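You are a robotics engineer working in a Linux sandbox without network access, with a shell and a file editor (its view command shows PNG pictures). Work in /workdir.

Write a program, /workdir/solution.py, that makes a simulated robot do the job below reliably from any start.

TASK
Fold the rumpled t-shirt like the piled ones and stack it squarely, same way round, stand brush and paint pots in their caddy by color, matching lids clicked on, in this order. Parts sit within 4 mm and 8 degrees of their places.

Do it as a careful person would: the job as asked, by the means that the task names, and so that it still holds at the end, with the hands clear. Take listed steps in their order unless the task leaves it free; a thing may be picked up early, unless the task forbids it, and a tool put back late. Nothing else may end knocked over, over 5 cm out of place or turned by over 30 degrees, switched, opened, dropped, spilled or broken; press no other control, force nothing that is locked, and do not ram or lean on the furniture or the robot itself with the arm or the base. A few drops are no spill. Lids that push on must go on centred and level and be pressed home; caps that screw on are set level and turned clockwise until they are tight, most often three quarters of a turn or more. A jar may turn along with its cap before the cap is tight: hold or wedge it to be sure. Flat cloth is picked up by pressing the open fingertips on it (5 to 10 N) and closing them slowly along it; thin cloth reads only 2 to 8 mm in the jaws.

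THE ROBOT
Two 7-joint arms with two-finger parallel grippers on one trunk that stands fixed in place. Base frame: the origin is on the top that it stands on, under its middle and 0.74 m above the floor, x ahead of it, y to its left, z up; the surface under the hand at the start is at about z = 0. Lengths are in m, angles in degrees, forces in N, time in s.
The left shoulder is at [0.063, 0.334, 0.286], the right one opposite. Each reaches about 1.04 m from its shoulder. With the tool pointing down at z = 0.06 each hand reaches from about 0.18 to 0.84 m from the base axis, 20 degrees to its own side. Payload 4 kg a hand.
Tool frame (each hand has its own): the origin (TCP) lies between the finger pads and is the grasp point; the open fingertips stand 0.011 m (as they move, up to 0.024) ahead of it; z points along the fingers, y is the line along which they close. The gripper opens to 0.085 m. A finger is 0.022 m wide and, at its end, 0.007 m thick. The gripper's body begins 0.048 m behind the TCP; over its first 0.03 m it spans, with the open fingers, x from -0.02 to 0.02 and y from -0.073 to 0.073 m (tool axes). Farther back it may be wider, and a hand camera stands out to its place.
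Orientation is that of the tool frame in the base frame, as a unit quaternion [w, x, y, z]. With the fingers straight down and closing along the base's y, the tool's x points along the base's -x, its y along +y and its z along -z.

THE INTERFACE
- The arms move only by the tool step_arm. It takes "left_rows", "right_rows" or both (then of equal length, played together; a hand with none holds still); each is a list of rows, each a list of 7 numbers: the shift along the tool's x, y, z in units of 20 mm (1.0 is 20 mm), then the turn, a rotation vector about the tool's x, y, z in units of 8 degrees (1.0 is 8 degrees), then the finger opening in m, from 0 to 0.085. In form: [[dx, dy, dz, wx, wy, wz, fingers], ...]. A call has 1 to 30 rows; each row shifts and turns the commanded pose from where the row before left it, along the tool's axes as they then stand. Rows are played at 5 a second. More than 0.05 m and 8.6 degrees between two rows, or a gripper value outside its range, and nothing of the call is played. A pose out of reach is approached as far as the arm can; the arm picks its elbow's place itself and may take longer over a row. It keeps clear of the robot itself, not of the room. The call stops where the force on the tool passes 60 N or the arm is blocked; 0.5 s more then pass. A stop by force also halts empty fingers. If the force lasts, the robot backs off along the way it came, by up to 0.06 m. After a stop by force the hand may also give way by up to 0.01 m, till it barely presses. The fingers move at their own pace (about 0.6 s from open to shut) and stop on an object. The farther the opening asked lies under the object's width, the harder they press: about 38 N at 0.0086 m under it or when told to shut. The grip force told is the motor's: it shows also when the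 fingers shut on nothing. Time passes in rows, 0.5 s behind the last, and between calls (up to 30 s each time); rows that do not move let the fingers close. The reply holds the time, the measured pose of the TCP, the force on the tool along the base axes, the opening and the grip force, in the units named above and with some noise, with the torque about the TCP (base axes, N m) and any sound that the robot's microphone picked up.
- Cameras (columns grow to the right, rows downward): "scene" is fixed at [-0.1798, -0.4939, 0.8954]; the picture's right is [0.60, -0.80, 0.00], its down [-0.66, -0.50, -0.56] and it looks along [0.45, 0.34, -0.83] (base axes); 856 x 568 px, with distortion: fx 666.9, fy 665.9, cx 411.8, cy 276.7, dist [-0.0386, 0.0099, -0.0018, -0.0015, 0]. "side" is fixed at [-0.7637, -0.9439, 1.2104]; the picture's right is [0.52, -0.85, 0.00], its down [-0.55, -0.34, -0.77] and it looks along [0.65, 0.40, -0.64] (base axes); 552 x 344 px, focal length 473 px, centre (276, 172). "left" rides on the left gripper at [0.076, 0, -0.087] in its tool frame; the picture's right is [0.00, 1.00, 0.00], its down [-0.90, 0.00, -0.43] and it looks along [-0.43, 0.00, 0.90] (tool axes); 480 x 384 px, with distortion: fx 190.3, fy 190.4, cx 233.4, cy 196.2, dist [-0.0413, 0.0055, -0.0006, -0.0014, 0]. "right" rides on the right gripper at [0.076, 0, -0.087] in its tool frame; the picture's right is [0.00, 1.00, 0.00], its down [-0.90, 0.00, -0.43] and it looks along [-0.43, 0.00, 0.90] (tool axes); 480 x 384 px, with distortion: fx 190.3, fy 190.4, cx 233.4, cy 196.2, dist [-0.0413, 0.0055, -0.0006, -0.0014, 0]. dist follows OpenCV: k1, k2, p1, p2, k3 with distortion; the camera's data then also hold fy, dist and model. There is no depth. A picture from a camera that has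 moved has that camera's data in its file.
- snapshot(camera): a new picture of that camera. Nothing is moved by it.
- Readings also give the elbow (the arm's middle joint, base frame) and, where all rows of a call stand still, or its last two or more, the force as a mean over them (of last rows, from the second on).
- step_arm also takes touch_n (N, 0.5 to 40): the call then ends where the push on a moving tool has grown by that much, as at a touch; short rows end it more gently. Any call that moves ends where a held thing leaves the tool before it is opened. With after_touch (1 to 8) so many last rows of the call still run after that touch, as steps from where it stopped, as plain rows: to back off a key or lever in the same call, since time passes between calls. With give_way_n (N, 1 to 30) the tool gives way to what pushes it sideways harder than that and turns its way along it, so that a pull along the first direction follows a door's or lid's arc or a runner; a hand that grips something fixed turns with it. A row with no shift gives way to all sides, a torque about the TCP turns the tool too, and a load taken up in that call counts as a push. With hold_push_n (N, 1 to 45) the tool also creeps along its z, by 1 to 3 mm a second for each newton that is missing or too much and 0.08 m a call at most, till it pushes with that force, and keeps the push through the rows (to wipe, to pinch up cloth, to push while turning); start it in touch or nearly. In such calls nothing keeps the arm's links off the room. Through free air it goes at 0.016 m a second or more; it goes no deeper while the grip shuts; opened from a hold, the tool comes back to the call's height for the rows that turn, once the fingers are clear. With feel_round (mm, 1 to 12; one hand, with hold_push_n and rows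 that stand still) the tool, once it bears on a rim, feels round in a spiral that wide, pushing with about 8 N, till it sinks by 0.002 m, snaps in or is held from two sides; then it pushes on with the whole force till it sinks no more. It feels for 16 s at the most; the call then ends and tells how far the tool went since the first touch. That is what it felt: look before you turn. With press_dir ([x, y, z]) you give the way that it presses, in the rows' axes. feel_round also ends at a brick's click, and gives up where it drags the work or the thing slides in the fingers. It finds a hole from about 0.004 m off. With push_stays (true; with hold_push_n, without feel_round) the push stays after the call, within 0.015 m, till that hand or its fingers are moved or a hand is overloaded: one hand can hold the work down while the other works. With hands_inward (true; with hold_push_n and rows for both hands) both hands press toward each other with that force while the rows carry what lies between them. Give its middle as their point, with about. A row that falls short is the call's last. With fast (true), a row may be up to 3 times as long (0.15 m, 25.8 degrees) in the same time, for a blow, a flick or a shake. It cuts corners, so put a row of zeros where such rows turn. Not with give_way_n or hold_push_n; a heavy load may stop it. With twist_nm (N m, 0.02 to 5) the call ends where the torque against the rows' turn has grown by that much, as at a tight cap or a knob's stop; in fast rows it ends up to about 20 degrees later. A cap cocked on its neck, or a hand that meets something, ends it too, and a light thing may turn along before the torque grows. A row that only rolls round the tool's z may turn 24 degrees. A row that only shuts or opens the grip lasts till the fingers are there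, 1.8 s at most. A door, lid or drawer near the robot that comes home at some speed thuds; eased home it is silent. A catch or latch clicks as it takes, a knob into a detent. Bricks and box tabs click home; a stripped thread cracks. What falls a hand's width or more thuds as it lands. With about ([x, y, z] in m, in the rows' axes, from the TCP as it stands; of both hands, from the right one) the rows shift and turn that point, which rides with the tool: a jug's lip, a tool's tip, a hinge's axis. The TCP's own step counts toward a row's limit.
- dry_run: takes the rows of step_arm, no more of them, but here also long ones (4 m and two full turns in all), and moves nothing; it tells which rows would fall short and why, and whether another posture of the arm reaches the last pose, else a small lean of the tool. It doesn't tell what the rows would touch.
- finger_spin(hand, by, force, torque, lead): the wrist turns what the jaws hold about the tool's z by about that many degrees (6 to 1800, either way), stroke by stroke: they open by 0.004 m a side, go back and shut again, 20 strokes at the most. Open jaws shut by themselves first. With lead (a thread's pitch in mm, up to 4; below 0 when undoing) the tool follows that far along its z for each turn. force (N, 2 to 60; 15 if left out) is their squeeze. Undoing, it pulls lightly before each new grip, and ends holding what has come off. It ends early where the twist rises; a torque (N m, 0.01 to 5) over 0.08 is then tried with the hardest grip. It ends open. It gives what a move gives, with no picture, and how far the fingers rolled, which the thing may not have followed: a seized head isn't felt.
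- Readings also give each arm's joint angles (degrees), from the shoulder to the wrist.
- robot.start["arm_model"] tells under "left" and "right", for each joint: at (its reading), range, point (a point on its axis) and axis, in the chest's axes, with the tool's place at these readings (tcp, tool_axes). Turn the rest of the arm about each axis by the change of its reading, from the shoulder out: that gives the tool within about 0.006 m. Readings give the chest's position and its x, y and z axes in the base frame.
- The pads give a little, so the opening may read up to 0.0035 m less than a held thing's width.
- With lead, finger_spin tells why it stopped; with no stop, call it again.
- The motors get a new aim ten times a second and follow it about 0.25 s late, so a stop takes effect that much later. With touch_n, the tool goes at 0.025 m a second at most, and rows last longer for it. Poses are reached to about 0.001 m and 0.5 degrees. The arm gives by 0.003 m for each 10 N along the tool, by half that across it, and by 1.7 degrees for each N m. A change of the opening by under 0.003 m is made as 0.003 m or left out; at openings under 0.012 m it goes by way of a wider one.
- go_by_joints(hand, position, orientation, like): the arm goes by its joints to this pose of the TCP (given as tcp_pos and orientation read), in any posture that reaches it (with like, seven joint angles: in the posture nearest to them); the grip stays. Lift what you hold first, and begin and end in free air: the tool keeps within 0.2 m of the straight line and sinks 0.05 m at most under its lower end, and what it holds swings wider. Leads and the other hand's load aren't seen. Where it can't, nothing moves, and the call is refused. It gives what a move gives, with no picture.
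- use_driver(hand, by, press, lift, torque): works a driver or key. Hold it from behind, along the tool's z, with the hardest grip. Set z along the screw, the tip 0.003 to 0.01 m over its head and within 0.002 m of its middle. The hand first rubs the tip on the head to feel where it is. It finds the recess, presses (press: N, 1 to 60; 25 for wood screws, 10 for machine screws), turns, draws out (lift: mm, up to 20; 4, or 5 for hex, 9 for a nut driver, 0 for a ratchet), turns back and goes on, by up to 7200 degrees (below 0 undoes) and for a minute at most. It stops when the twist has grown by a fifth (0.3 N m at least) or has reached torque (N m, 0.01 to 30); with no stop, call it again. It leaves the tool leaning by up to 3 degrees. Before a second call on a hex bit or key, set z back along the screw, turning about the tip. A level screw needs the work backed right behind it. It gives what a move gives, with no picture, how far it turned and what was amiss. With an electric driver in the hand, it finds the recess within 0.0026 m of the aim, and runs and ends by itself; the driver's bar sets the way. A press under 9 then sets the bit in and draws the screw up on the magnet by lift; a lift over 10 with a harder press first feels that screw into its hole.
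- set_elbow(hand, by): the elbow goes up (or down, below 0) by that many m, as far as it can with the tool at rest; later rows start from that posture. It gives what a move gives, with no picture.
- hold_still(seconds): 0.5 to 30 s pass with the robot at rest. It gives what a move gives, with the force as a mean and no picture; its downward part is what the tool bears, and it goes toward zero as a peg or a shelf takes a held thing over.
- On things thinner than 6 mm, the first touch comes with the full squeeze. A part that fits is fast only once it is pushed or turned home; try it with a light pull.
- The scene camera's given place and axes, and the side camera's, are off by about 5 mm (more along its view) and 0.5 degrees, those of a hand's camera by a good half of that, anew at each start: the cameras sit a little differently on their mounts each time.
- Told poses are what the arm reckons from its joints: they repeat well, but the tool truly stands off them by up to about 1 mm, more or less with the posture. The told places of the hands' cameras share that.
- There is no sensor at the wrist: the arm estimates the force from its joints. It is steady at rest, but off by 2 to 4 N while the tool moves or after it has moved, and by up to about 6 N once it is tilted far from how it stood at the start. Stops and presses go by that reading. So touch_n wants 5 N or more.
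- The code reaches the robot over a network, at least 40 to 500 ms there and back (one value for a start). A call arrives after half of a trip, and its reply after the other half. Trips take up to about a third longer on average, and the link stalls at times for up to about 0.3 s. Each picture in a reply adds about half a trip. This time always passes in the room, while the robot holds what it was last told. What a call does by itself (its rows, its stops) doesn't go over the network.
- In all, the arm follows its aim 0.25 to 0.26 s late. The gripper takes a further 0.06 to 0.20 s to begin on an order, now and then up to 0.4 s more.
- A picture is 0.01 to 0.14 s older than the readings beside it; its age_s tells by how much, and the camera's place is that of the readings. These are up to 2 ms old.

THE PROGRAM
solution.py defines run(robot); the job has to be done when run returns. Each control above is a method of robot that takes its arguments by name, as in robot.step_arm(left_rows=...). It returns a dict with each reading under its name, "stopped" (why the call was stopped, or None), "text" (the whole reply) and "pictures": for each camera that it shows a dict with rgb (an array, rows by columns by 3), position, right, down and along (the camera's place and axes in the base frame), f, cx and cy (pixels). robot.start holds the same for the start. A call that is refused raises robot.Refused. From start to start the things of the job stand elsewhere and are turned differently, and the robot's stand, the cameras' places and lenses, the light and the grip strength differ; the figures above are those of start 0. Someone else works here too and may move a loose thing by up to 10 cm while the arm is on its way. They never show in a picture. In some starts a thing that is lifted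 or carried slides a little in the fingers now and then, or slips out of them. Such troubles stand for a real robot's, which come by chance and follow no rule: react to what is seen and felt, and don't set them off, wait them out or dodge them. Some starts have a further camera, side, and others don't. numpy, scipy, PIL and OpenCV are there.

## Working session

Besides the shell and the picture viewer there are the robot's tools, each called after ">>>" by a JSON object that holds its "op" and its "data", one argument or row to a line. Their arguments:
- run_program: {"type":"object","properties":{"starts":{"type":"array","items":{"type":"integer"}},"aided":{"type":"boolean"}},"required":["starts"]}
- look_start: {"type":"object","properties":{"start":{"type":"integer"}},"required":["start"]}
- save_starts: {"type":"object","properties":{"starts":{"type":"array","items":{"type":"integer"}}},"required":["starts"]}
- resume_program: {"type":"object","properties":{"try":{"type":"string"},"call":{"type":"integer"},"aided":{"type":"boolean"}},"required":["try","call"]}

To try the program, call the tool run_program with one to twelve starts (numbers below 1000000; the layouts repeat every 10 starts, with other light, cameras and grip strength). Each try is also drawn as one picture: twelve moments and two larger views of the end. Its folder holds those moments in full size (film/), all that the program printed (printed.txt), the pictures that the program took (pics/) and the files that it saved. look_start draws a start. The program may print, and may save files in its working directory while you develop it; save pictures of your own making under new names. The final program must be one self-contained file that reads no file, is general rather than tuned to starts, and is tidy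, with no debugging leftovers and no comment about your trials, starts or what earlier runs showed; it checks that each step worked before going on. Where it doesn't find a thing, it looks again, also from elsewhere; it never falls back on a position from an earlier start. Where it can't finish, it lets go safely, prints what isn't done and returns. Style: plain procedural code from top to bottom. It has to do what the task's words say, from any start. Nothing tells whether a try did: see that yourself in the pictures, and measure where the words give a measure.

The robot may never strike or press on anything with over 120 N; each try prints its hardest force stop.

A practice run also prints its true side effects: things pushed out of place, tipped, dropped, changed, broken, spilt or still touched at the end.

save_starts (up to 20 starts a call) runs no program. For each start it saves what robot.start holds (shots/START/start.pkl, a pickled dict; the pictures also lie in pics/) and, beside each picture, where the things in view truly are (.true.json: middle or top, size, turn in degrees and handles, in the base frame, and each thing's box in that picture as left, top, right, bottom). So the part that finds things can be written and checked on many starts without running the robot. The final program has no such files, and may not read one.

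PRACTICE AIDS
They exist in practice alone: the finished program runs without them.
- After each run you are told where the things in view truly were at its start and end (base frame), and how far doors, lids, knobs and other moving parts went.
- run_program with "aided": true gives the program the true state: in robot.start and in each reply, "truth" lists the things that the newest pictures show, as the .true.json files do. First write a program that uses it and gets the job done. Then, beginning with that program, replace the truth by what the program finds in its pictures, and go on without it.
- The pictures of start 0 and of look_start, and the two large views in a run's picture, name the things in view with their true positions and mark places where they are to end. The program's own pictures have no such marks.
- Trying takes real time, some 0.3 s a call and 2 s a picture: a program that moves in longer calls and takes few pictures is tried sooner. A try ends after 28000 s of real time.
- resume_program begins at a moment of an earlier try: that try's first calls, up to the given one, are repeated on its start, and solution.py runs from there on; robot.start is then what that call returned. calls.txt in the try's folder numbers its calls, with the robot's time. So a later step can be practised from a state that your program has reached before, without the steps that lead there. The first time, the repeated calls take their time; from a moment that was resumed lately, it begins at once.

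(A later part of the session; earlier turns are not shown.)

```bash
cd /workdir; cat src/b2_shirt_do.py
```

```text
# ---------------------------------------------------------------- spreading the shirt

WORK_MIDDLE = 0.28
SLACK_SPAN = 0.41
FOLD_MIDDLE = 0.04
SIDE = {"left": -1, "right": 1}
HANG_HEIGHT, CLEAR_HEIGHT, LAID_HEIGHT = 0.42, 0.12, 0.032


def spot(aside, back):
    """A place on the table, so far to the right of the free part's middle and back from the wall."""
    distance, ahead = job["wall"]
    return turned((distance - back, -WORK_MIDDLE - aside), ahead)


def yaw_near(hand, point, wanted):
    """The yaw nearest to the wanted one that the wrist can take at a point."""
    out = bearing(hand, point)
    return np.clip(wrap(wanted, out + 180), out + 18, out + 342)


def find_wall():
    for place, yaw in (((0.38, 0.0), 135), ((0.36, 0.08), 90), ((0.42, 0.04), 45)):
        move("left", way(place, z=0.33, yaw=yaw))
        job["wall"] = wall_in(look("left"))
        if job["wall"] is not None:
            return
    raise RuntimeError("the table's far edge is not to be seen")


def park(hand):
    """A pose beside the free part of the table, out of the other arm's way."""
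    place = spot(0.3 * SIDE[hand], 0.4 if hand == "right" else 0.18)
    return way(place, z=0.3, yaw=bearing(hand, place) + 180, lean=(0, 0))


def cloth_view(around, z, yaw):
    low = {hand: way(z=CLEAR_HEIGHT) for hand in HANDS if pose_of(hand)[2] < CLEAR_HEIGHT - 0.01}
    view = view_pose("left", around, z, yaw, 0.17)
    view[6] = OPEN
    if not play(*[low] * bool(low), {"left": view, "right": park("right")}):
        move("right", park("right"))
        move("left", view)
    return look("left")


def see_shirt(first=None):
    """Look for the shirt from above till all of it shows."""
    ahead = job["wall"][1]
    for around in (spot(0, 0.29) if first is None else first, spot(-0.05, 0.45), spot(0.1, 0.4), spot(-0.15, 0.25)):
        for _ in range(3):
            pieces = [piece for piece in pieces_in([cloth_view(around, 0.4, ahead)], around, 0.004)
                      if (piece["points"].mean(0) - spot(0, 0)) @ toward(ahead - 90) > -0.36]
            if not pieces:
                break
            shirt = max(pieces, key=lambda piece: len(piece["points"]))
            if shirt["whole"]:
                return shirt
            around = (farthest(shirt["points"], ahead) + farthest(shirt["points"], ahead + 180)) / 2
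            around += toward(ahead - 90) * ((spot(0, 0) - around) @ toward(ahead - 90))
    raise RuntimeError("the shirt is not to be seen")


def holds_cloth(hand):
    return job["opening"][hand] == 0 and opening_of(hand) > 0.001


def at_fingertips(point, yaw, lean, opening):
    """The pose that has the fingertips' lowest edge at a point."""
    axes = tool_axes(way(yaw=yaw, lean=lean))
    place = point + [0, 0, 0.011 * abs(axes[2, 0]) + opening / 2 * abs(axes[2, 1])] - axes[:, 2] * tip_ahead(opening)
    return way(place, yaw=yaw, lean=lean, opening=opening)


def pinch(places, yaws, opening=0.03, leans=None):
    """Press the open fingertips on the cloth and close them along it. Tells whether all hands hold it."""
    leans = {hand: reach_lean(hand, at_height(places[hand], 0.025)) + (leans[hand] if leans else 0) for hand in places}

    def stage(opening, z, **more):
        return dict({hand: at_fingertips(at_height(places[hand], z), yaws[hand], leans[hand], opening)
                     for hand in places}, **more)

    if play(stage(opening, 0.09), stage(opening, 0.015)):
        play(stage(opening, -0.001, stride=0.007), stage(0, -0.001))
    return all(holds_cloth(hand) for hand in places)


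def release(hands, opening=0.035):
    play(*[{hand: way(opening=opening) for hand in hands}] * 2,
         {hand: way(z=max(pose_of(hand)[2] + 0.06, CLEAR_HEIGHT)) for hand in hands})


def hands_for(places):
    """Give the left hand the place that lies farther to the left."""
    return dict(zip(HANDS, sorted(places, key=lambda place: -place @ toward(job["wall"][1] + 70))))


def hang_and_lay(places, outward, drop, middle, stretch=False):
    """Lift the shirt by two places, let it hang free and lay it down toward the wall (outward) or the robot."""
    ahead = job["wall"][1]
    line = places["right"] - places["left"]
    yaws = {hand: yaw_near(hand, places[hand], heading(line) + 180) for hand in HANDS}
    turn = wrap(ahead - 90 - heading(line))

    def stage(span, back, z, **more):
        spots = {hand: spot(middle + SIDE[hand] * span / 2, back) for hand in HANDS}
        return dict({hand: way(spots[hand], z=z, yaw=yaw, lean=reach_lean(hand, at_height(spots[hand], z)))
                     for hand in HANDS for yaw in [yaw_near(hand, spots[hand], yaws[hand] + turn)]}, **more)

    span = length(line) - 0.006
    if pinch(places, yaws) and play(stage(span, 0.29, HANG_HEIGHT)):
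        if stretch and span < SLACK_SPAN:
            taut = not play(stage(SLACK_SPAN, 0.29, HANG_HEIGHT, stride=0.005), touch_n=5)
            span = length((pose_of("left") - pose_of("right"))[:2]) - 0.02 * taut
        first, last = (0.11 + drop, 0.11) if outward else (0.08, 0.44)
        if all(map(holds_cloth, HANDS)):
            play(stage(span, first, HANG_HEIGHT), stage(span, first, drop), stage(span, last, LAID_HEIGHT))
    lay_down()


def lay_down():
    """Let go of the cloth, but not from a height."""
    holding_high = [hand for hand in HANDS if holds_cloth(hand) and pose_of(hand)[2] > CLEAR_HEIGHT]
    empty = [hand for hand in HANDS if hand not in holding_high and job["opening"][hand] < OPEN]
    if empty:
        release(empty)
    if len(holding_high) == 1:
        hand, other = HANDS if holding_high == ["left"] else HANDS[::-1]
        play({other: park(other)})
        move(hand, way(spot(-0.1 * SIDE[hand], 0.28), z=HANG_HEIGHT, lean=(0, 0)))
    if holding_high:
        play({hand: way(spot(0.2 * SIDE[hand], 0.28), z=LAID_HEIGHT) for hand in holding_high})
        release(holding_high)


def hang_by_tips(points, attempt):
    """Hang the shirt up by two tips that lie far apart. After a diagonal fold, take another pair."""
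    pairs = sorted(itertools.combinations(tips_of(points), 2), key=lambda pair: -length(pair[0] - pair[1]))
    if attempt:
        pairs = [pair for pair in pairs if length(pair[0] - pair[1]) < 0.42] or pairs
    hang_and_lay(hands_for([inside(points, tip, 0.012) for tip in pairs[0]]), True, 0.33, 0, stretch=True)


def hang_by_hem(shirt, angle, corners):
    """Hang the shirt up by its hem and lay it down the way that leaves its print underneath."""
    places = hands_for([inside(shirt["points"], corner, 0.017) for corner in corners])
    hem_is_near = toward(angle - 90) @ (places["right"] - places["left"]) > 0
    hang_and_lay(places, hem_is_near == (area(shirt["print"]) > 0.001), SHIRT_LENGTH - 0.015, FOLD_MIDDLE)


def spread_shirt():
    """Hang the shirt up and lay it down till it lies flat on its face. Returns its own axes."""
    by_hem = 0
    for attempt in range(12):
        shirt = see_shirt()
        points = shirt["points"]
        likeness, angle, corners = hem_of(points)
        if likeness < 0.86 or area(points) < 0.06 or by_hem == 3:
            hang_by_tips(points, attempt)
            by_hem = 0
            continue
        frame = frame_of(points, angle, corners)
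        along, across = in_frame(points, frame).T
        if (by_hem and area(shirt["print"]) < 0.001 and along.max() > SHIRT_LENGTH - 0.03
                and min(across.max(), -across.min()) > HEM_WIDTH / 2 + 0.02 / by_hem
                and abs(wrap(frame[1] - job["wall"][1], 0, 180)) < 12):
            return frame, shirt
        hang_by_hem(shirt, angle, corners)
        by_hem += 1
    raise RuntimeError("the shirt does not come to lie flat")


# ---------------------------------------------------------------- folding and stacking the shirt

FOLDED_LENGTH, FOLDED_WIDTH = 0.195, 0.176
PILE_TOP = 0.04


def fold_over(starts, ends, yaws, thickness, leans=None):
    """Pinch the cloth, carry it over in an arc and let go. Tells whether it stayed in the fingers."""
    arc = []
    for angle in np.linspace(0, 180, 13)[1:]:
        arc.append({})
        for hand, start in starts.items():
            level, rise = toward(angle) * [-0.5, 0.36] + [0.5, 0]
            place = at_height(start + (ends[hand] - start) * level,
                              length(ends[hand] - start) * rise + thickness * angle / 180)
            lean = reach_lean(hand, place + [0, 0, 0.025]) + (leans[hand] if leans else 0)
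            arc[-1][hand] = at_fingertips(place, yaws[hand], lean, 0)
    folded = pinch(starts, yaws, leans=leans) and play(*arc) and all(map(holds_cloth, starts))
    release(starts)
    return folded


def fold_side(frame, shirt, side):
    """Fold in all that lies beyond the folded width on one side. Returns the shirt as it then lies, or None."""
    edge = FOLDED_WIDTH / 2
    for _ in range(4):
        points = in_frame(shirt["points"], frame) * [1, side]
        beyond = points[points[:, 1] > edge + 0.012]
        if area(beyond) < 0.0003:
            return shirt
        tips = [farthest(beyond, 135), farthest(beyond[beyond[:, 0] > beyond[:, 0].mean()], 80)]
        if length(tips[0] - tips[1]) < 0.18:
            tips = [farthest(beyond, 90)]
        tips = sorted((inside(points, tip, 0.014) for tip in tips),
                      key=lambda tip: -from_frame(tip, frame) @ toward(job["wall"][1]))
        starts = {hand: from_frame(tip * [1, side], frame) for hand, tip in zip(HANDS, tips)}
        ends = {hand: from_frame([tip[0], (2 * edge - tip[1]) * side], frame) for hand, tip in zip(HANDS, tips)}
        along = wrap(frame[1], job["wall"][1], 180)
        fold_over(starts, ends, {"left": along, "right": along + 180}, 0.012)
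        shirt = see_shirt(from_frame([SHIRT_LENGTH / 2, 0], frame))
    return None


def fold_half(frame, shirt):
    """Fold the strip's hem up to just short of its collar. Returns the shirt as it then lies."""
    points = in_frame(shirt["points"], frame)
    crease = points[:, 0].max() - FOLDED_LENGTH
    tips = [inside(points, farthest(points, angle), 0.02) for angle in (150, -150)]
    tips.sort(key=lambda tip: from_frame(tip, frame) @ toward(job["wall"][1] - 90))
    starts = {hand: from_frame(tip, frame) for hand, tip in zip(HANDS, tips)}
    ends = {hand: from_frame([2 * crease - tip[0] - 0.01, tip[1]], frame) for hand, tip in zip(HANDS, tips)}
    along = wrap(frame[1], job["wall"][1], 180)
    right_yaw = along + (15 if abs(wrap(frame[1] - along)) > 90 else 180)
    fold_over(starts, ends, {"left": along, "right": right_yaw}, 0.022,
              {hand: 8 * toward(along + 90 * SIDE[hand]) for hand in HANDS})
    return see_shirt(from_frame([SHIRT_LENGTH * 0.75, 0], frame))


def see_pile(first=None):
    """Look for the pile beside the left arm till all of it shows."""
    for around in (np.array([-0.12, 0.15]) if first is None else first, np.array([-0.2, 0.1]), np.array([-0.16, 0.25])):
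        for _ in range(3):
            view = view_pose("left", around, 0.28, bearing("left", around) + 90)
            view[6] = OPEN
            go_round("left", view)
            pieces = [piece for piece in pieces_in([look("left")], around, PILE_TOP - 0.008)
                      if area(piece["points"]) > 0.01 and len(piece["print"])]
            if not pieces:
                break
            pile = min(pieces, key=lambda piece: length(piece["points"].mean(0) - around))
            if pile["whole"]:
                return pile
            around = pile["points"].mean(0)
    raise RuntimeError("the pile is not to be seen")


def go_round(hand, goal, **options):
    """Go to a pose at height on a curve round the arm's own base."""
    now, base = pose_of(hand), SHOULDER[hand][:2]
    goal = np.where(np.isnan(goal), now, goal)
    first, last = ([bearing(hand, pose), length(pose[:2] - base), *pose[2:]] for pose in (now, goal))
    ways = []
    for share in np.linspace(0, 1, 2 + int(abs(last[0] - first[0]) / 20))[1:]:
        angle, radius, *rest = np.add(np.multiply(first, 1 - share), np.multiply(last, share))
        radius += (min(radius, 0.19) - radius) * (1 - abs(2 * share - 1)) * (abs(last[0] - first[0]) > 45)
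        ways.append(np.r_[base + radius * toward(angle), rest])
    return move(hand, *ways, **options)


def lay_on_pile(frame, shirt, pile):
    """Lift the folded shirt by its crease and lay it on the pile from the collar end on, which turns it face up."""
    points = in_frame(shirt["points"], frame)
    crease = points[points[:, 0] < points[:, 0].min() + 0.04]
    grip = np.array([np.percentile(points[abs(points[:, 1]) < 0.03, 0], 1) + 0.018,
                     (crease[:, 1].min() + crease[:, 1].max()) / 2])
    hang = points[:, 0].max() - grip[0]
    place = from_frame(grip, frame)
    yaw = yaw_near("left", place, job["wall"][1] - 90)
    if not pinch({"left": place}, {"left": yaw}, 0.05):
        return False
    (middle, angle), size = outline_of(pile)
    high = PILE_TOP + hang + 0.06
    lifted = move("left", way(z=0.06), way(from_frame(grip + [0.05, 0], frame), z=0.17), way(z=high), stride=0.025)
    yaw += wrap(angle + 180 - frame[1], -90)
    collar, crease = (middle + toward(angle) * along for along in (size[0] / 2, 0.012 - size[0] / 2))
    lean = toward(angle) * 15
    return (lifted and go_round("left", at_fingertips(at_height(collar, high - 0.024), yaw, lean, 0), stride=0.025)
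            and move("left", at_fingertips(at_height(collar, PILE_TOP + hang - 0.015), yaw, lean, 0),
                     at_fingertips(at_height(crease, PILE_TOP + 0.016), yaw, lean, 0), stride=0.02))
```

```bash
cd /workdir; cat src/c_paint_see.py; cat spy.py viz.py lib.py mont.py
```

```text
# ---------------------------------------------------------------- seeing the paint things

BOARD_TOP, CADDY_TOP = 0.006, 0.03
HEIGHT = {"brush": 0.072, "pot": 0.044, "lid": 0.012, "hole": 0.0}
RADIUS = {"brush": 0.009, "pot": 0.02, "lid": 0.0235}
SEEN_RADIUS = {"pot": 0.0192, "lid": 0.0228, "hole": 0.021}
SEAT = {"brush": 0.01, "pot": 0.012, "lid": 0.049, "hole": CADDY_TOP}
# In the caddy's own axes: three holes for pots, each with a colour label beside it, then the brush's.
CADDY_HALF = np.array([0.106, 0.032])
HOLES = np.array([[-0.0757, 0.006], [-0.0199, 0.006], [0.0359, 0.006], [0.0859, 0.006]])
HOLE_RADII = (0.021, 0.021, 0.021, 0.01)
BRUSH_HOLE = 3
LABEL_ASIDE = np.array([0, -0.0295])


def fit_circle(picture, middle, radius, kind, reach=0.004):
    """Fit a level circle to a "pot"'s rim, a "hole" or a "lid"'s outline: middle, radius, share that fits."""
    middle = np.array(middle, float)
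    spokes = at_height(toward(np.arange(0, 360, 6)), 0)
    design = spokes + [0, 0, 1]
    # Where a lid's side faces the camera, its outline is its lower edge.
    lower = np.outer(spokes @ (picture["position"] - middle) > radius, [0, 0, HEIGHT["lid"] * (kind == "lid")])
    pixel = length(picture["position"] - middle) / picture["f"]
    for span in (reach, 2.5 * pixel, 2 * pixel):
        offsets = np.arange(-span - 3 * pixel, span + 3 * pixel, 0.1 * pixel)
        colours = sample(picture, (middle - lower)[:, None] + spokes[:, None] * (radius + offsets)[:, None])
        seen = ndimage.minimum_filter1d(np.isfinite(colours).all((1, 2)), 3, mode="wrap")
        colours = ndimage.convolve1d(np.nan_to_num(colours), [0.25, 0.5, 0.25], axis=0, mode="wrap")
        if kind == "pot":
            response = -ndimage.gaussian_filter1d(colours[..., 2], 7, order=2) * 50
        elif kind == "hole":
            response = ndimage.gaussian_filter1d(colours[..., 0], 5, order=1) * 10
        else:
            response = length(ndimage.gaussian_filter1d(tint(colours), 8, axis=1, order=1)) * 1000
        found = offsets[30:-30][response[:, 30:-30].argmax(1)]
        strength = np.maximum(response[:, 30:-30].max(1), 0) * seen
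        trust = np.minimum(strength / max(np.median(strength), 3), 1)
        weight = trust
        for scale in (2, 1, 0.5, 0.4, 0.4):
            change = np.linalg.lstsq(design * weight[:, None], found * weight, rcond=None)[0]
            miss = found - design @ change
            weight = trust / (1 + (miss / pixel / scale) ** 2)
        middle[:2] += change[:2]
        radius += change[2]
    return middle, radius, np.mean((abs(miss) < 0.6 * pixel) & (trust > 0.3))


def ring(image, radius):
    """For each pixel, the values at 24 places round it."""
    shifts = np.round(toward(np.arange(0, 360, 15)) * radius).astype(int)
    return np.stack([np.roll(image, tuple(shift), (0, 1)) for shift in shifts])


def mostly(values):
    """The level that three quarters of the values round a ring reach."""
    return np.sort(np.nan_to_num(values, nan=-9), 0)[len(values) // 4]


def peaks(score, least, apart):
    """Indices of the local maxima over least, best first."""
    score = np.nan_to_num(score, nan=-np.inf)
    places = np.argwhere((score == ndimage.maximum_filter(score, apart)) & (score > least))
    return sorted(map(tuple, places), key=lambda place: -score[place])


def patch_colour(picture, points):
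    """The colour of a patch, from the part with the least glare."""
    colours = sample(picture, points).reshape(-1, 3)
    return np.median(colours[np.argsort(colours.min(1))[:len(colours) // 3]], 0)


def discs_in(picture, around, kind, foot):
    """Open pots, lids or holes near a place, best first: (middle of the top, colour)."""
    pitch, wanted, top = 0.00125, SEEN_RADIUS[kind], foot + HEIGHT[kind]
    points = at_height(grid(around, 0.18, pitch), top)
    colours = sample(picture, points)
    if np.isnan(colours).all():
        return []
    if kind == "pot":
        blue = np.log(colours[..., 2] + 12)
        inner, rim, outer = (ring(blue, (wanted + step) / pitch) for step in (-0.004, 0, 0.004))
        # Glare pales the paint inside the rim, and the bare table outside it is as white as the rim.
        outer = np.minimum(outer, np.nanpercentile(blue, 85) - 0.55)
        score = mostly(np.minimum(rim - inner + 0.15, rim - outer) + 0.2 * (rim - inner)) - 0.1
    elif kind == "hole":
        red = np.log(colours[..., 0] + 12)
        inner, outer = (ring(red, (wanted + step) / pitch) for step in (-0.002, 0.002))
        score = mostly(outer - inner)
    else:
        tints = tint(smooth(colours))
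        inner, outer = (ring(tints, (wanted + step) / pitch) for step in (-0.004, 0.004))
        score = mostly(length(outer - inner)) - np.median(length(inner - tints), 0)
    found = []
    for place in peaks(score, 0.05, 25)[:14]:
        middle, radius, share = fit_circle(picture, points[place], wanted, kind)
        colour = patch_colour(picture, at_height(grid(middle, 0.011, 0.002), top))
        if share > 0.45 and abs(radius / wanted - 1) < 0.09 and np.isfinite(colour).all():
            found.append((middle, colour))
    return found


def brush_in(picture, around, foot):
    """The middle of the top of the standing brush's red handle, or None."""
    points = at_height(grid(around, 0.18, 0.001), foot + HEIGHT["brush"] - 0.016)
    tints = tint(smooth(sample(picture, points)))
    red = (tints[..., 0] > 0.6) & (tints[..., 0] + tints[..., 1] > 0.35)
    labels, count = ndimage.label(ndimage.binary_opening(red, iterations=4))
    unseen = ndimage.binary_dilation(np.isnan(tints[..., 0]), iterations=3)
    blobs = [blob for blob in (labels == k + 1 for k in range(count))
             if 150 < blob.sum() < 1000 and not unseen[blob].any()]
    if not blobs:
        return None
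    return points[max(blobs, key=lambda blob: tints[blob, 0].mean())].mean(0) + [0, 0, 0.016]


def slide_in(picture, kind, top):
    """How far a held pot or brush has slid down from where its top was, by the edges of its top."""
    slides = np.arange(-0.003, 0.021, 0.0005)
    away = heading(top - picture["position"])

    def tints(angle, inset):
        edge = top[:2] + toward(angle + np.arange(-20, 21, 5)) * (RADIUS[kind] - inset)
        return tint(sample(picture, np.array([at_height(edge, top[2] - slide) for slide in slides]), True).mean(1))

    if kind == "brush":
        step = (tints(away, 0.002) - tints(away, -0.002))[:, 0]
    else:
        step = sum((tints(angle, 0.001) - tints(angle, 0.005))[:, 1:] @ [1, 2.5] for angle in (away, away + 180))
    return slides[np.nan_to_num(step).argmax()]


def holes_of(caddy):
    return at_height(caddy[0] + turned(HOLES, caddy[1]), CADDY_TOP)


def holes_in(picture, caddy):
    """The caddy's empty holes that show clearly, by their number."""
    fits = [fit_circle(picture, hole, radius, "hole", 0.006) for hole, radius in zip(holes_of(caddy), HOLE_RADII)]
    return {number: middle for number, (middle, radius, share) in enumerate(fits)
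            if share > 0.65 and abs(radius - HOLE_RADII[number]) < 0.0014}


def label_colours(picture, caddy):
    patch = grid((0, 0), 0.012, 0.002) * [1, 0.15] + LABEL_ASIDE
    return np.array([patch_colour(picture, at_height(caddy[0] + turned(hole + patch, caddy[1]), CADDY_TOP))
                     for hole in HOLES[:3]])


def labels_show(picture, caddy):
    """Whether a label shows where the caddy would have it, once the labels are known."""
    return job["labels"] is None or (length(tint(label_colours(picture, caddy)) - tint(job["labels"])) < 0.25).any()


def caddy_in(picture, around, last):
    """Find the caddy by its row of three: its (middle, heading) and what shows in each place.

    Its brush hole tells which way round it stands; once that is filled, its last heading does.
    """
    discs = []
    for kind in ("pot", "lid", "hole"):
        for top, colour in discs_in(picture, around, kind, SEAT[kind]):
            if all(length(project(picture, top) - project(picture, other[1])) > 12 for other in discs):
                discs.append((kind, top, colour))
    rows = []
    for row in itertools.permutations(discs, 3):
        places = np.array([top[:2] for _, top, _ in row])
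        angle = heading(places[2] - places[0])
        caddy = (places - turned(HOLES[:3], angle)).mean(0), angle
        miss = length(holes_of(caddy)[:3, :2] - places).max()
        if miss < 0.0045 and (BRUSH_HOLE in holes_in(picture, caddy) if last is None
                              else abs(wrap(angle - last[1])) < 90 and labels_show(picture, caddy)):
            rows.append((miss, caddy, row))
    return min(rows, key=lambda each: each[0])[1:] if rows else (None, None)
"""dev only: log the robot's calls"""
import numpy as np, time, builtins, os
np.set_printoptions(precision=4, suppress=True, linewidth=220)
def log(*a):
    with open('log.txt','a') as f: builtins.print(*a,file=f)
def startno(): return int(os.getcwd().split('start')[-1].split('_')[0])
class Spy:
    def __init__(s,r): s.r=r; s.start=r.start; s.Refused=r.Refused; s.n=0; s.truth=r.start.get('truth'); s.t0=time.time()
    def __getattr__(s,name):
        f=getattr(s.r,name)
        def g(**k):
            r=f(**k); s.n+=1
            if r.get('truth'): s.truth=r['truth']
            if name=='snapshot': log(f'#{s.n} snap',k['camera']); return r
            if name=='dry_run': log(f'#{s.n} dry',r['text'][:150]); return r
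            o={a:b for a,b in k.items() if 'rows' not in a and a not in('position','orientation','like','press_dir')}
            hs=[h for h in('left','right') if h+'_rows' in k or k.get('hand')==h] or ['left','right']
            extra=[l.replace('hand out of reach, approached as far as the arm can','SHORT')[:200] for l in r['text'].split('\n') if not l.startswith(('left_','right_','chest','time_s','stop')) and 'allow a turn' not in l]
            log(f"#{s.n} t={r['time_s']} rt={time.time()-s.t0:.0f}",o or '',*[f"{h[0]}{r[h+'_tcp_pos']} F{r[h+'_wrist_force']} o={r[h+'_opening']}/{r[h+'_gripper_force']} q3={r[h+'_joint angles'][2]:.0f}" for h in hs],'STOP '+r['stopped'].replace('the force on the tool changed by as much as was asked','touch').split(';')[0][:100] if r['stopped'] else '',extra or '')
            return r
        return g
    def thing(s,name):
        for t in s.truth or []:
            if t['name']==name: return t
def trace(M,*names):
    import functools
    for n in names:
        def mk(f,n):
            def g(*a,**k):
                r=f(*a,**k)
                sh=lambda x: '<pic>' if isinstance(x,dict) else f'<{x.shape}>' if isinstance(x,np.ndarray) and x.size>12 else '('+', '.join(map(sh,x))+')' if isinstance(x,(tuple,list)) else f'{x:.4f}' if isinstance(x,float) else str(x).replace('\n','')
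                log(n.upper(),*map(sh,a),'->',sh(r)); return r
            return g
        setattr(M,n,mk(getattr(M,n),n))
"""dev only: save top views of what the program sees"""
import numpy as np, cv2, os
from spy import log
S={'n':0,'im':None}
def px(p):
    q=(np.asarray(p)[...,:2]-S['c']); r=np.array([.7071,-.7071]); u=np.array([.7071,.7071])
    return np.stack([S['w']/2+q@r/S['res'],S['h']/2-q@u/S['res']],-1).round().astype(int)
def flush():
    if S['im'] is not None: cv2.imwrite(f"m{S['n']:02d}.png",S['im'][...,::-1])
def top(M,pic,c,pieces=(),w=400,h=340,res=0.0016,z=0.004):
    S.update(n=S['n']+1,c=np.array(c[:2]),w=w,h=h,res=res)
    a=(np.arange(w)-w/2)*res; b=(h/2-np.arange(h))*res
    P=S['c']+a[None,:,None]*np.array([.7071,-.7071])+b[:,None,None]*np.array([.7071,.7071])
    im=np.nan_to_num(M.sample(pic,M.at_height(P,z),True)).clip(0,255); im=(im*min(1.6,170/np.median(im))).clip(0,255).astype(np.uint8).copy()
    for pc in pieces:
        m=np.zeros((h,w),np.uint8); q=px(pc['points']); k=(q>=0).all(1)&(q[:,0]<w)&(q[:,1]<h); m[q[k,1],q[k,0]]=1
        m=cv2.morphologyEx(m,cv2.MORPH_CLOSE,np.ones((3,3)))
        cv2.drawContours(im,cv2.findContours(m,cv2.RETR_EXTERNAL,cv2.CHAIN_APPROX_NONE)[0],-1,(0,255,0) if pc['whole'] else (255,0,0),1)
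    S['im']=im; flush(); log('MAP',S['n'])
def mark(p,col=(255,255,0),t=None):
    if S['im'] is None: return
    cv2.drawMarker(S['im'],tuple(map(int,px(p))),col,cv2.MARKER_CROSS,9,1)
    if t: cv2.putText(S['im'],t,tuple(map(int,px(p)+[4,-4])),0,0.4,col,1)
    flush()
def hook(M,robot):
    f=M.pieces_in
    def g(pics,around,z):
        r=f(pics,around,z); small=bool(r) and np.ptp(max(r,key=lambda p:len(p['points']))['points'],axis=0).max()<0.3 and pics[-1]['position'][2]<0.42
        top(M,pics[-1],around,r,z=z,res=0.001 if small else 0.0016)
        t=robot.thing('purple t-shirt')
        if t and 'own_corners' in t:
            for n,p in zip(('H','h','S','s','N'),t['own_corners']+[t['neck']]): mark(p,(0,255,255),n)
            log('TRUTH',{k:v for k,v in t.items() if k in('centre','top_z','lies_open','size')})
        return r
    M.pieces_in=g
    p=M.pinch
    def q(places,*a,**k):
        for h in places: mark(places[h],t=h[0].upper())
        r=p(places,*a,**k); log('PINCH',places,a,r); return r
    M.pinch=q
import numpy as np, cv2, json, pickle
def project(cam, P):
    P=np.asarray(P,float)-np.asarray(cam['position'])
    z=P@np.asarray(cam['along']); x=P@np.asarray(cam['right'])/z; y=P@np.asarray(cam['down'])/z
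    k1,k2,p1,p2,k3=cam.get('dist',[0]*5)
    r2=x*x+y*y; k=1+r2*(k1+r2*(k2+r2*k3))
    xd=x*k+2*p1*x*y+p2*(r2+2*x*x); yd=y*k+p1*(r2+2*y*y)+2*p2*x*y
    return np.stack([cam['f']*xd+cam['cx'], cam.get('fy',cam['f'])*yd+cam['cy']],-1), z
def topdown(cam,x0,x1,y0,y1,res,z=0):
    xs=np.arange(x1,x0,-res); ys=np.arange(y1,y0,-res)
    X,Y=np.meshgrid(xs,ys,indexing='ij')
    uv,d=project(cam,np.stack([X,Y,np.full_like(X,z)],-1))
    uv[d<0.02]=-10
    return cv2.remap(cam['rgb'],uv[...,0].astype('f'),uv[...,1].astype('f'),cv2.INTER_CUBIC)
def grid(im,x0,x1,y0,y1,res,step=0.1):
    im=im.copy()
    for x in np.arange(np.ceil(x0/step)*step,x1,step):
        r=int((x1-x)/res); cv2.line(im,(0,r),(im.shape[1],r),(0,255,255),1); cv2.putText(im,f'{x:.2f}',(2,r-2),0,0.4,(255,255,255),1)
    for y in np.arange(np.ceil(y0/step)*step,y1,step):
        c=int((y1-y)/res); cv2.line(im,(c,0),(c,im.shape[0]),(0,255,255),1); cv2.putText(im,f'{y:.2f}',(c+2,12),0,0.4,(255,255,255),1)
    return im
def load(png):
    c=json.load(open(png[:-4]+'.json')); c['rgb']=cv2.imread(png)[...,::-1].copy(); return c
def save(name,rgb): cv2.imwrite(name,rgb[...,::-1])
def rect(cam,c,ang,w,h,res=0.001,z=0.004):
    """top view centred on c, 'up' along heading ang"""
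    up=np.array([np.cos(np.radians(ang)),np.sin(np.radians(ang))]); rt=np.array([up[1],-up[0]])
    a=(np.arange(int(w/res))-w/res/2)*res; b=(h/res/2-np.arange(int(h/res)))*res
    P=np.array(c[:2])+a[None,:,None]*rt+b[:,None,None]*up
    uv,d=project(cam,np.concatenate([P,np.full(P.shape[:2]+(1,),z)],-1)); uv[d<0.02]=-10
    return cv2.remap(cam['rgb'],uv[...,0].astype('f'),uv[...,1].astype('f'),cv2.INTER_CUBIC)
def ticks(im,res=0.001,step=0.05):
    im=im.copy(); H,W=im.shape[:2]; s=step/res
    for i in range(-20,21):
        for j in range(-20,21):
            cv2.drawMarker(im,(int(W/2+i*s),int(H/2+j*s)),(0,255,255),cv2.MARKER_CROSS,9 if i==0 or j==0 else 3)
    return im
import sys,glob,cv2,numpy as np
# usage: mont.py out cols height files...
out,cols,H=sys.argv[1],int(sys.argv[2]),int(sys.argv[3])
ims=[]
for f in sys.argv[4:]:
    im=cv2.imread(f); im=cv2.resize(im,(int(im.shape[1]*H/im.shape[0]),H),interpolation=cv2.INTER_AREA if H<im.shape[0] else cv2.INTER_CUBIC)
    cv2.putText(im,f.split('/')[-1][:-4],(3,14),0,0.5,(0,255,255),1); ims.append(im)
rows=[np.hstack(ims[i:i+cols]) for i in range(0,len(ims),cols)]
W=max(r.shape[1] for r in rows)
cv2.imwrite(out,np.vstack([np.pad(r,((0,0),(0,W-r.shape[1]),(0,0))) for r in rows]))
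```

```bash
cd /workdir; cat src/d_paint_do.py; ls runs/022_start0 runs/022_start0/*/ | head -80; tail -30 runs/022_start0/calls.txt
```

```text
# ---------------------------------------------------------------- brush, pots and lids

PAINT_HAND = "right"
CLOSE_VIEW, CADDY_VIEW, WIDE_VIEW = 0.135, 0.17, 0.25
GRIP_DEPTH = {"brush": 0.022, "pot": 0.017, "lid": 0.0105}


def paint_yaw(point):
    """A yaw that keeps the camera on the arm's side and the fingers beside the caddy's row."""
    if job["caddy"] is None:
        return bearing(PAINT_HAND, point) + 250
    out = bearing(PAINT_HAND, job["caddy"][0])
    along = wrap(job["caddy"][1], out + 275, 180)
    return min(np.clip(out + 310, along - 20, along + 20), bearing(PAINT_HAND, point) + 338)


def paint_view(target, z, yaw=None, slant=0.15):
    yaw = paint_yaw(target) if yaw is None else yaw
    rise = [way(z=CLOSE_VIEW)] if pose_of(PAINT_HAND)[2] < CLOSE_VIEW - 0.01 else []
    move(PAINT_HAND, *rise, view_pose(PAINT_HAND, target, z, yaw, slant))
    return look(PAINT_HAND)


def search_places(first):
    """Where to look: at first, then round it on the sides that face the robot."""
    steps = ((0, 0), (-0.02, 0.12), (-0.04, -0.12), (-0.12, 0.0), (-0.05, 0.24), (-0.12, -0.2))
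    return [first[:2] + turned(step, bearing(PAINT_HAND, first)) for step in steps]


def middle_label(caddy):
    return caddy[0] + turned(HOLES[1] + LABEL_ASIDE, caddy[1])


def find_caddy():
    """Look for the caddy till it shows from close above. Returns what is in its three pot holes."""
    last = job["caddy"]
    first = SHOULDER[PAINT_HAND][:2] + 0.33 * toward(-15) if last is None else last[0]
    tries = [] if last is None else [(middle_label(last), CADDY_VIEW)]
    for around, z in tries + [(place, WIDE_VIEW) for place in search_places(first)]:
        for _ in range(3):
            caddy, contents = caddy_in(paint_view(around, z), around, last)
            if caddy is None:
                break
            if z < WIDE_VIEW and length(middle_label(caddy) - around) < 0.025:
                job["caddy"] = caddy
                return contents
            around, z = middle_label(caddy), CADDY_VIEW
    raise RuntimeError("the caddy is not to be seen")


def calibrate_camera():
    """Find how the hand's camera sits on its mount, from views of the caddy's holes at three yaws."""
    for _ in range(3):
        find_caddy()
        middle, angle = job["caddy"]
        pictures = [paint_view(middle, 0.16, paint_yaw(middle) - turn) for turn in (200, 100, 0)]
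        marks = [(view, number, project(picture, hole)) for view, picture in enumerate(pictures)
                 for number, hole in holes_in(picture, job["caddy"]).items()]

        def misses(guess):
            holes = holes_of((guess[6:8], np.degrees(guess[8])))
            cameras = [corrected(picture, guess) for picture in pictures]
            pixels = [project(cameras[view], holes[number]) - pixel for view, number, pixel in marks]
            return np.r_[np.ravel(pixels) / 0.3, guess[:3] / 0.003, guess[3:6] / 0.005]

        fit = least_squares(misses, np.r_[np.zeros(6), middle, np.radians(angle)], x_scale=0.001, loss="soft_l1")
        if len({view for view, _, _ in marks}) > 1 and np.sqrt(np.mean(fit.fun ** 2)) < 2:
            job["mount"][PAINT_HAND] = job["mount"][PAINT_HAND] + fit.x[:6]
            job["caddy"] = fit.x[6:8], np.degrees(fit.x[8])
            job["labels"] = label_colours(corrected(pictures[1], fit.x), job["caddy"])
            if len(marks) >= 8 and np.isfinite(job["labels"]).all():
                return
    raise RuntimeError("the caddy's holes and labels cannot be made out")


def hole_for(colour):
    """The number of the hole whose label has the nearest hue. Glare only adds grey, and shade only scales."""
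    hues = [label - label.mean() for label in job["labels"]]
    return int(np.argmin([distance_to_line(colour - colour.mean(), 0.55 * hue, 1.2 * hue) for hue in hues]))


def note_loose_things(picture, around):
    """Remember where the things that are not yet in the caddy show. Returns them as (kind, hole number)."""
    found = [(("brush", BRUSH_HOLE), top) for top in [brush_in(picture, around, BOARD_TOP)] if top is not None]
    taken = list(project(picture, at_height(holes_of(job["caddy"]), SEAT["pot"] + HEIGHT["pot"])))
    for kind in ("pot", "lid"):
        for top, colour in discs_in(picture, around, kind, BOARD_TOP):
            if length(np.array(taken) - project(picture, top)).min() > 12:
                found.append(((kind, hole_for(colour)), top))
                taken.append(project(picture, top))
    found = {thing: top for thing, top in reversed(found) if thing not in job["seated"]
             and (abs(turned(top[:2] - job["caddy"][0], -job["caddy"][1])) > CADDY_HALF).any()}
    job["last seen"].update(found)
    return found


def find_thing(kind, number):
    """Look for a loose thing till it shows from close above. Returns the middle of its top."""
    tries = [(job["last seen"][kind, number], CLOSE_VIEW)] if (kind, number) in job["last seen"] else []
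    beside_caddy = job["caddy"][0] + turned((0, -0.11), job["caddy"][1])
    for around, z in tries + [(place, WIDE_VIEW) for place in search_places(beside_caddy)]:
        for _ in range(4):
            top = note_loose_things(paint_view(around, z), around).get((kind, number))
            if top is None:
                break
            if z < WIDE_VIEW and length(top[:2] - around[:2]) < (0.004 if kind == "brush" else 0.015):
                return top
            around, z = top, CLOSE_VIEW
    raise RuntimeError(f"a {kind} is not to be seen")


def grip_yaw(top, kind):
    """The yaw that leaves the fingers most room among the neighbours."""
    neighbours = [(other[:2], RADIUS[each]) for (each, _), other in job["last seen"].items()
                  if (each != "lid" or kind == "lid") and length(other[:2] - top[:2]) > 0.025]
    neighbours += [(hole[:2], 0.034) for hole in holes_of(job["caddy"])]
    usual = paint_yaw(top)

    def merit(yaw):
        side = toward(yaw + 90) * (RADIUS[kind] + 0.02)
        room = min(distance_to_line(other, top[:2] - side, top[:2] + side) - radius for other, radius in neighbours)
        return min(room, 0.012) - 1e-5 * abs(yaw - usual)

    return max([usual, *(bearing(PAINT_HAND, top) + np.arange(170, 341, 5))], key=merit)


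def holding(kind):
    return abs(opening_of(PAINT_HAND) + 0.001 - 2 * RADIUS[kind]) < 0.004


def let_go(kind):
    move(PAINT_HAND, way(opening=2 * RADIUS[kind] + 0.011))
    move(PAINT_HAND, way(z=max(pose_of(PAINT_HAND)[2] + 0.02, CLOSE_VIEW)))


def take(kind, number):
    """Grip a loose thing by its top. Returns where its top is in the tool's axes, or None."""
    top = find_thing(kind, number)
    yaw = grip_yaw(top, kind)
    lean = reach_lean(PAINT_HAND, top, yaw)
    axes = tool_axes(way(yaw=yaw, lean=lean))
    place = top - axes[:, 2] * tip_ahead(2 * RADIUS[kind]) + [0, 0, 0.011 * abs(axes[2, 0]) - GRIP_DEPTH[kind]]
    move(PAINT_HAND, way(place[:2], yaw=yaw, lean=lean, opening=2 * RADIUS[kind] + 0.016),
         way(z=place[2] + GRIP_DEPTH[kind] + 0.008))
    if not move(PAINT_HAND, way(place), stride=0.005, touch_n=9):
        move(PAINT_HAND, way(z=CLOSE_VIEW))
        return None
    move(PAINT_HAND, way(place, opening=0))
    if not holding(kind):
        let_go(kind)
        return None
    now = pose_of(PAINT_HAND)
    return (top - now[:3]) @ tool_axes(now) * [1, 0, 1]


def carry(kind, number, held, target):
    """Bring the held thing, level and just over what stands on its way, to a little above target."""
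    now = pose_of(PAINT_HAND)
    yaw = paint_yaw(target)
    lean = turned(now[4:6], yaw - now[3])
    to_foot = tool_axes(way(yaw=yaw, lean=lean)) @ held - [0, 0, HEIGHT[kind]]
    place = target - to_foot
    tops = [top[2] for thing, top in job["last seen"].items() if thing != (kind, number)
            and distance_to_line(top[:2], now[:2], place[:2]) < RADIUS[thing[0]] + RADIUS[kind] + 0.013]
    over = max(CADDY_TOP, target[2], *tops) + GRIP_DEPTH[kind] + 0.003 - to_foot[2]
    return (move(PAINT_HAND, way(z=max(over, now[2] + 0.02)), way(place[:2], yaw=yaw, lean=lean), stride=0.025)
            and move(PAINT_HAND, way(place + [0, 0, GRIP_DEPTH[kind]]), stride=0.02) and holding(kind))


def foot_height(kind, held):
    now = pose_of(PAINT_HAND)
    return now[2] + (tool_axes(now) @ held)[2] - HEIGHT[kind]


def after_slide(kind, held):
    """Where the held thing's top is in the tool's axes by now."""
    now = pose_of(PAINT_HAND)
    axes = tool_axes(now)
    return held - axes[2] * slide_in(look(PAINT_HAND), kind, now[:3] + axes @ held)


def lower(by):
    move(PAINT_HAND, way(z=pose_of(PAINT_HAND)[2] - by), stride=0.004, touch_n=7)


def put_back(kind, number, held):
    """Stand the held thing where it was taken from, to take it anew."""
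    if holding(kind) and carry(kind, number, held, at_height(job["last seen"][kind, number], BOARD_TOP + 0.005)):
        lower(GRIP_DEPTH[kind] + 0.018)
    let_go(kind)


def target_for(kind, number):
    """The middle of the hole that a thing goes in, or of the rim that a lid goes on; None if it is covered."""
    hole = holes_of(job["caddy"])[number]
    picture = paint_view(hole, CLOSE_VIEW, slant=0.25 if number == BRUSH_HOLE else 0.15)
    if kind != "lid":
        return holes_in(picture, job["caddy"]).get(number)
    rims = [top for top, _ in discs_in(picture, hole, "pot", SEAT["pot"]) if length(top[:2] - hole[:2]) < 0.008]
    return rims[0] if rims else None


def is_seated(kind, number):
    """Whether the thing is seen at its place in the caddy."""
    contents = find_caddy()
    if kind != "brush":
        return contents[number][0] == kind and hole_for(contents[number][2]) == number
    hole = holes_of(job["caddy"])[number]
    top = brush_in(paint_view(hole, CLOSE_VIEW + 0.02, slant=0.25), hole, SEAT[kind])
    return top is not None and length(top[:2] - hole[:2]) < 0.008


def note_seated(kind, number):
    job["seated"].append((kind, number))
    job["last seen"][kind, number] = at_height(holes_of(job["caddy"])[number], SEAT[kind] + HEIGHT[kind])


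def stand_in_caddy(kind, number):
    for _ in range(6):
        target = target_for(kind, number)
        held = None if target is None else take(kind, number)
        if held is not None:
            if carry(kind, number, held, target):
                lower(GRIP_DEPTH[kind] + 0.028)
                held = after_slide(kind, held)
            if foot_height(kind, held) > CADDY_TOP - 0.008:
                put_back(kind, number, held)
            else:
                let_go(kind)
        if is_seated(kind, number):
            return note_seated(kind, number)
    raise RuntimeError(f"a {kind} does not go into its hole")


def snapped():
    return any("snap" in sound or "click" in sound for sound in job["sounds"])


def press_lid(number):
    """Press a lid that lies on its pot home with the shut fingertips. Tells whether it is down."""
    hole = holes_of(job["caddy"])[number]
    home = SEAT["lid"] + HEIGHT["lid"] + tip_ahead(0)
    move(PAINT_HAND, way(hole[:2], yaw=paint_yaw(hole), lean=(0, 0), opening=0), way(z=home + 0.018))
    lower(0.022)
    push(PAINT_HAND, 36, 2.5)
    down = snapped() or abs(pose_of(PAINT_HAND)[2] - home) < 0.002
    move(PAINT_HAND, way(z=CLOSE_VIEW), way(opening=OPEN))
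    return down


def click_lid_on(number):
    for _ in range(6):
        target = target_for("lid", number)
        held = None if target is None else take("lid", number)
        job["sounds"].clear()
        if held is not None:
            if carry("lid", number, held, target):
                lower(GRIP_DEPTH["lid"] + 0.012)
                if holding("lid") and foot_height("lid", held) > SEAT["lid"] - 0.001:
                    push(PAINT_HAND, 28, 2)
                if holding("lid") and not snapped() and foot_height("lid", held) > SEAT["lid"] + 0.002:
                    push(PAINT_HAND, 30, 1, feel_round=3)
            if not snapped() and abs(foot_height("lid", held) - SEAT["lid"]) > 0.004:
                put_back("lid", number, held)
            else:
                let_go("lid")
        if is_seated("lid", number) and (snapped() or press_lid(number)):
            return note_seated("lid", number)
    raise RuntimeError("a lid does not click on")


def fill_caddy():
    calibrate_camera()
    stand_in_caddy("brush", BRUSH_HOLE)
    for number in range(3):
        stand_in_caddy("pot", number)


def close_pots():
    for number in range(3):
        click_lid_on(number)
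runs/022_start0:
calls.txt
film
film.png
log.txt
m01.png
m02.png
m03.png
m04.png
m05.png
m06.png
m07.png
m08.png
m09.png
m10.png
m11.png
m12.png
m13.png
m14.png
pics
printed.txt
solution.py

runs/022_start0/film/:
00_0s.png
01_21s.png
02_42s.png
03_57s.png
04_77s.png
05_99s.png
06_122s.png
07_156s.png
08_188s.png
09_209s.png
10_255s.png
11_289s.png

runs/022_start0/pics/:
000_left.json
000_left.png
000_right.json
000_right.png
000_scene.json
000_scene.png
000_side.json
000_side.png
005_left.json
005_left.png
009_left.json
009_left.png
012_left.json
012_left.png
024_left.json
024_left.png
035_left.json
035_left.png
045_left.json
045_left.png
055_left.json
055_left.png
065_left.json
065_left.png
074_left.json
074_left.png
083_left.json
083_left.png
091_left.json
091_left.png
098_left.json
098_left.png
106_left.json
106_left.png
108_left.json
108_left.png
116_scene.json
116_scene.png
119_left.json
119_left.png
61 198.2 s step_arm
62 204.8 s step_arm
63 208.8 s step_arm
64 211.0 s step_arm
65 214.4 s step_arm
66 214.7 s snapshot
67 219.4 s step_arm
68 226.2 s step_arm
69 229.4 s step_arm
70 232.6 s step_arm
71 236.0 s step_arm
72 236.3 s snapshot
73 241.1 s step_arm
74 243.9 s step_arm
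75 248.1 s step_arm
76 250.9 s step_arm
77 254.9 s step_arm
78 255.2 s snapshot
79 259.9 s step_arm
80 260.2 s snapshot
81 265.2 s step_arm
82 268.1 s step_arm
83 270.6 s step_arm
84 273.6 s step_arm
85 279.4 s step_arm
86 284.5 s step_arm
87 284.8 s snapshot
88 287.0 s step_arm
89 288.8 s step_arm
90 289.2 s snapshot
```

View /workdir/start0/pics/000_scene.png

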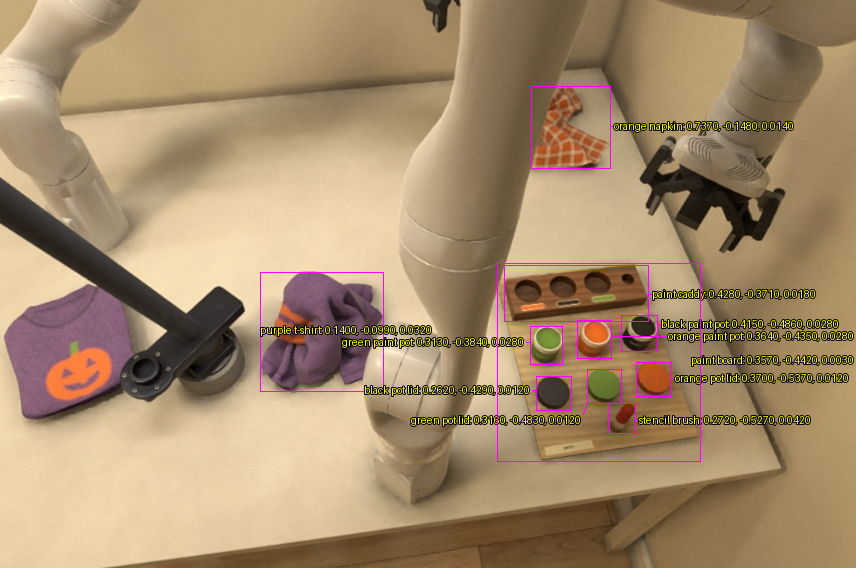

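```bash
cd /workdir; python mont.py v/a.png 4 300 runs/022_start0/m{07,08,09,10,11,12,13,14}.png; grep -n "" runs/022_start0/log.txt | tail -48 | cut -c1-330
```

```text
104:#63 t=208.8 rt=1022  l[0.5926, 0.0734, 0.0341] F[1.0, -1.3, 2.3] o=0.0036/37.6 q3=-24 r[0.3513, -0.0616, 0.0309] F[1.7, -1.3, 4.2] o=0.0028/7.5 q3=-31  
105:#64 t=211.0 rt=1035  l[0.5922, 0.0742, 0.1197] F[0.7, -0.5, 0.9] o=0.0356/0.0 q3=-27 r[0.3512, -0.0616, 0.1204] F[-0.6, -1.7, -1.0] o=0.0347/0.1 q3=-40  
106:FOLD_OVER <pic> <pic> <pic> 0.0120 -> True
107:#65 t=214.4 rt=1038  l[0.4248, -0.0303, 0.3986] F[-0.5, 0.5, 1.5] o=0.0848/0.1 q3=-31 r[0.5343, -0.2858, 0.2992] F[-0.4, 0.4, 0.9] o=0.0347/0.0 q3=-34  
108:#66 snap left
109:MAP 10
110:TRUTH {'centre': [0.421, -0.004, 0.006], 'top_z': 0.027, 'lies_open': 0.71}
111:#67 t=219.4 rt=1050  l[0.4804, 0.1961, 0.0401] F[0.3, -1.7, 0.7] o=0.0297/0.0 q3=-22 r[0.2833, 0.0435, 0.0381] F[-0.2, -0.7, 1.2] o=0.03/0.0 q3=-33  
112:#68 t=226.2 rt=1098  l[0.4812, 0.1951, 0.0265] F[0.1, -1.1, 7.3] o=0.0036/11.7 q3=-21 r[0.2825, 0.0433, 0.0285] F[1.5, -3.4, 11.9] o=0.0036/37.6 q3=-32  
113:PINCH {'left': array([0.4792, 0.1966]), 'right': array([0.2814, 0.0434])} ({'left': np.float64(45.619041664567334), 'right': np.float64(225.61904166456733)},) True
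114:#69 t=229.4 rt=1122  l[0.5216, 0.1543, 0.0335] F[0.1, 0.4, 3.0] o=0.0036/11.5 q3=-22 r[0.3732, -0.0474, 0.033] F[-3.0, 1.5, 6.9] o=0.0036/37.9 q3=-34  
115:#70 t=232.6 rt=1140  l[0.5213, 0.1548, 0.1201] F[0.9, -0.5, 0.4] o=0.0356/0.0 q3=-26 r[0.373, -0.0479, 0.1175] F[-0.2, 0.4, 1.8] o=0.0356/0.0 q3=-42  
116:FOLD_OVER <pic> <pic> <pic> 0.0120 -> True
117:#71 t=236.0 rt=1145  l[0.4248, -0.0286, 0.399] F[1.2, 0.6, 0.3] o=0.0851/0.1 q3=-30 r[0.534, -0.2848, 0.2997] F[0.8, -0.4, 0.5] o=0.0353/0.1 q3=-36  
118:#72 snap left
119:MAP 11
120:TRUTH {'centre': [0.425, -0.011, 0.008], 'top_z': 0.039, 'lies_open': 0.52}
121:#73 t=241.1 rt=1153  l[0.5153, 0.1684, 0.041] F[0.3, -0.2, 1.0] o=0.0305/0.0 q3=-22 r[0.6064, 0.0717, 0.0411] F[-0.5, -0.1, -0.1] o=0.0305/0.0 q3=-4  
122:#74 t=243.9 rt=1174  l[0.5159, 0.1658, 0.0277] F[0.9, -2.3, 9.5] o=0.0039/37.9 q3=-21 r[0.6054, 0.0752, 0.0301] F[-2.6, 0.6, 7.9] o=0.0036/37.8 q3=-7  
123:PINCH {'left': array([0.5159, 0.1656]), 'right': array([0.603 , 0.0745])} ({'left': np.float64(45.619041664567334), 'right': np.float64(60.619041664567334)},) True
124:#75 t=248.1 rt=1202  l[0.272, -0.0745, 0.0423] F[0.8, 0.1, 2.5] o=0.0036/38.3 q3=-16 r[0.3713, -0.1678, 0.0413] F[-3.6, 0.8, 4.3] o=0.0031/37.4 q3=-10  
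125:#76 t=250.9 rt=1218  l[0.2713, -0.0748, 0.1206] F[-0.6, 0.5, 1.1] o=0.0347/0.2 q3=-21 r[0.3711, -0.1682, 0.12] F[1.1, 1.5, -0.7] o=0.0353/0.0 q3=-9  
126:FOLD_OVER <pic> <pic> <pic> 0.0220 <pic> -> True
127:#77 t=254.9 rt=1222  l[0.354, -0.1001, 0.3994] F[-0.5, -0.3, 1.5] o=0.0851/0.1 q3=-26 r[0.5345, -0.2852, 0.3007] F[-1.3, 1.8, 0.2] o=0.0353/0.1 q3=-36  
128:#78 snap left
129:MAP 12
130:TRUTH {'centre': [0.357, -0.083, 0.014], 'top_z': 0.046, 'lies_open': 0.24}
131:#79 t=259.9 rt=1227  l[-0.1042, 0.1372, 0.2806] F[0.8, -0.6, 1.4] o=0.0851/0.1 q3=-61  
132:#80 snap left
133:MAP 13
134:TRUTH {'centre': [0.357, -0.083, 0.014], 'top_z': 0.046, 'lies_open': 0.24}
135:OUTLINE_OF <pic> -> (([-0.1078  0.173 ], 64.7223), [0.1848 0.1716])
136:#81 t=265.2 rt=1232  l[0.3584, -0.0886, 0.202] F[0.4, 0.3, 0.0] o=0.0851/0.1 q3=-25  
137:#82 t=268.1 rt=1239  l[0.4018, -0.0445, 0.0362] F[0.0, 0.4, 1.1] o=0.0501/0.1 q3=-26  
138:#83 t=270.6 rt=1253  l[0.4005, -0.0487, 0.0299] F[-1.9, -2.9, 12.6] o=0.0081/18.1 q3=-26  
139:PINCH {'left': array([ 0.4003, -0.045 ])} ({'left': np.float64(-30.331531942735495)}, 0.05) True
140:OUTLINE_OF <pic> -> (([-0.1078  0.173 ], 64.7223), [0.1848 0.1716])
141:#84 t=273.6 rt=1276  l[0.3657, -0.08, 0.2364] F[-0.4, -0.1, -0.7] o=0.0076/16.7 q3=-33  
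142:#85 t=279.4 rt=1326  l[-0.0723, 0.25, 0.2438] F[0.5, -0.4, 0.6] o=0.0073/16.0 q3=-59  
143:#86 t=284.5 rt=1373  l[-0.1437, 0.0943, 0.081] F[1.5, 0.9, 2.9] o=0.0076/16.7 q3=-24  
144:LAY True
145:#87 snap scene
146:#88 t=287.0 rt=1394  l[-0.1443, 0.0939, 0.1408] F[1.5, 0.0, 0.9] o=0.0501/0.1 q3=-26  
147:#89 t=288.8 rt=1400  l[-0.0938, 0.157, 0.2803] F[-0.2, -0.2, -0.2] o=0.0851/0.0 q3=-27  
148:#90 snap left
149:MAP 14
150:TRUTH {'centre': [-0.136, 0.136, 0.057], 'top_z': 0.092, 'lies_open': 0.24}
151:OUTLINE_OF <pic> -> (([-0.1186  0.153 ], 69.7751), [0.2398 0.1868])
```

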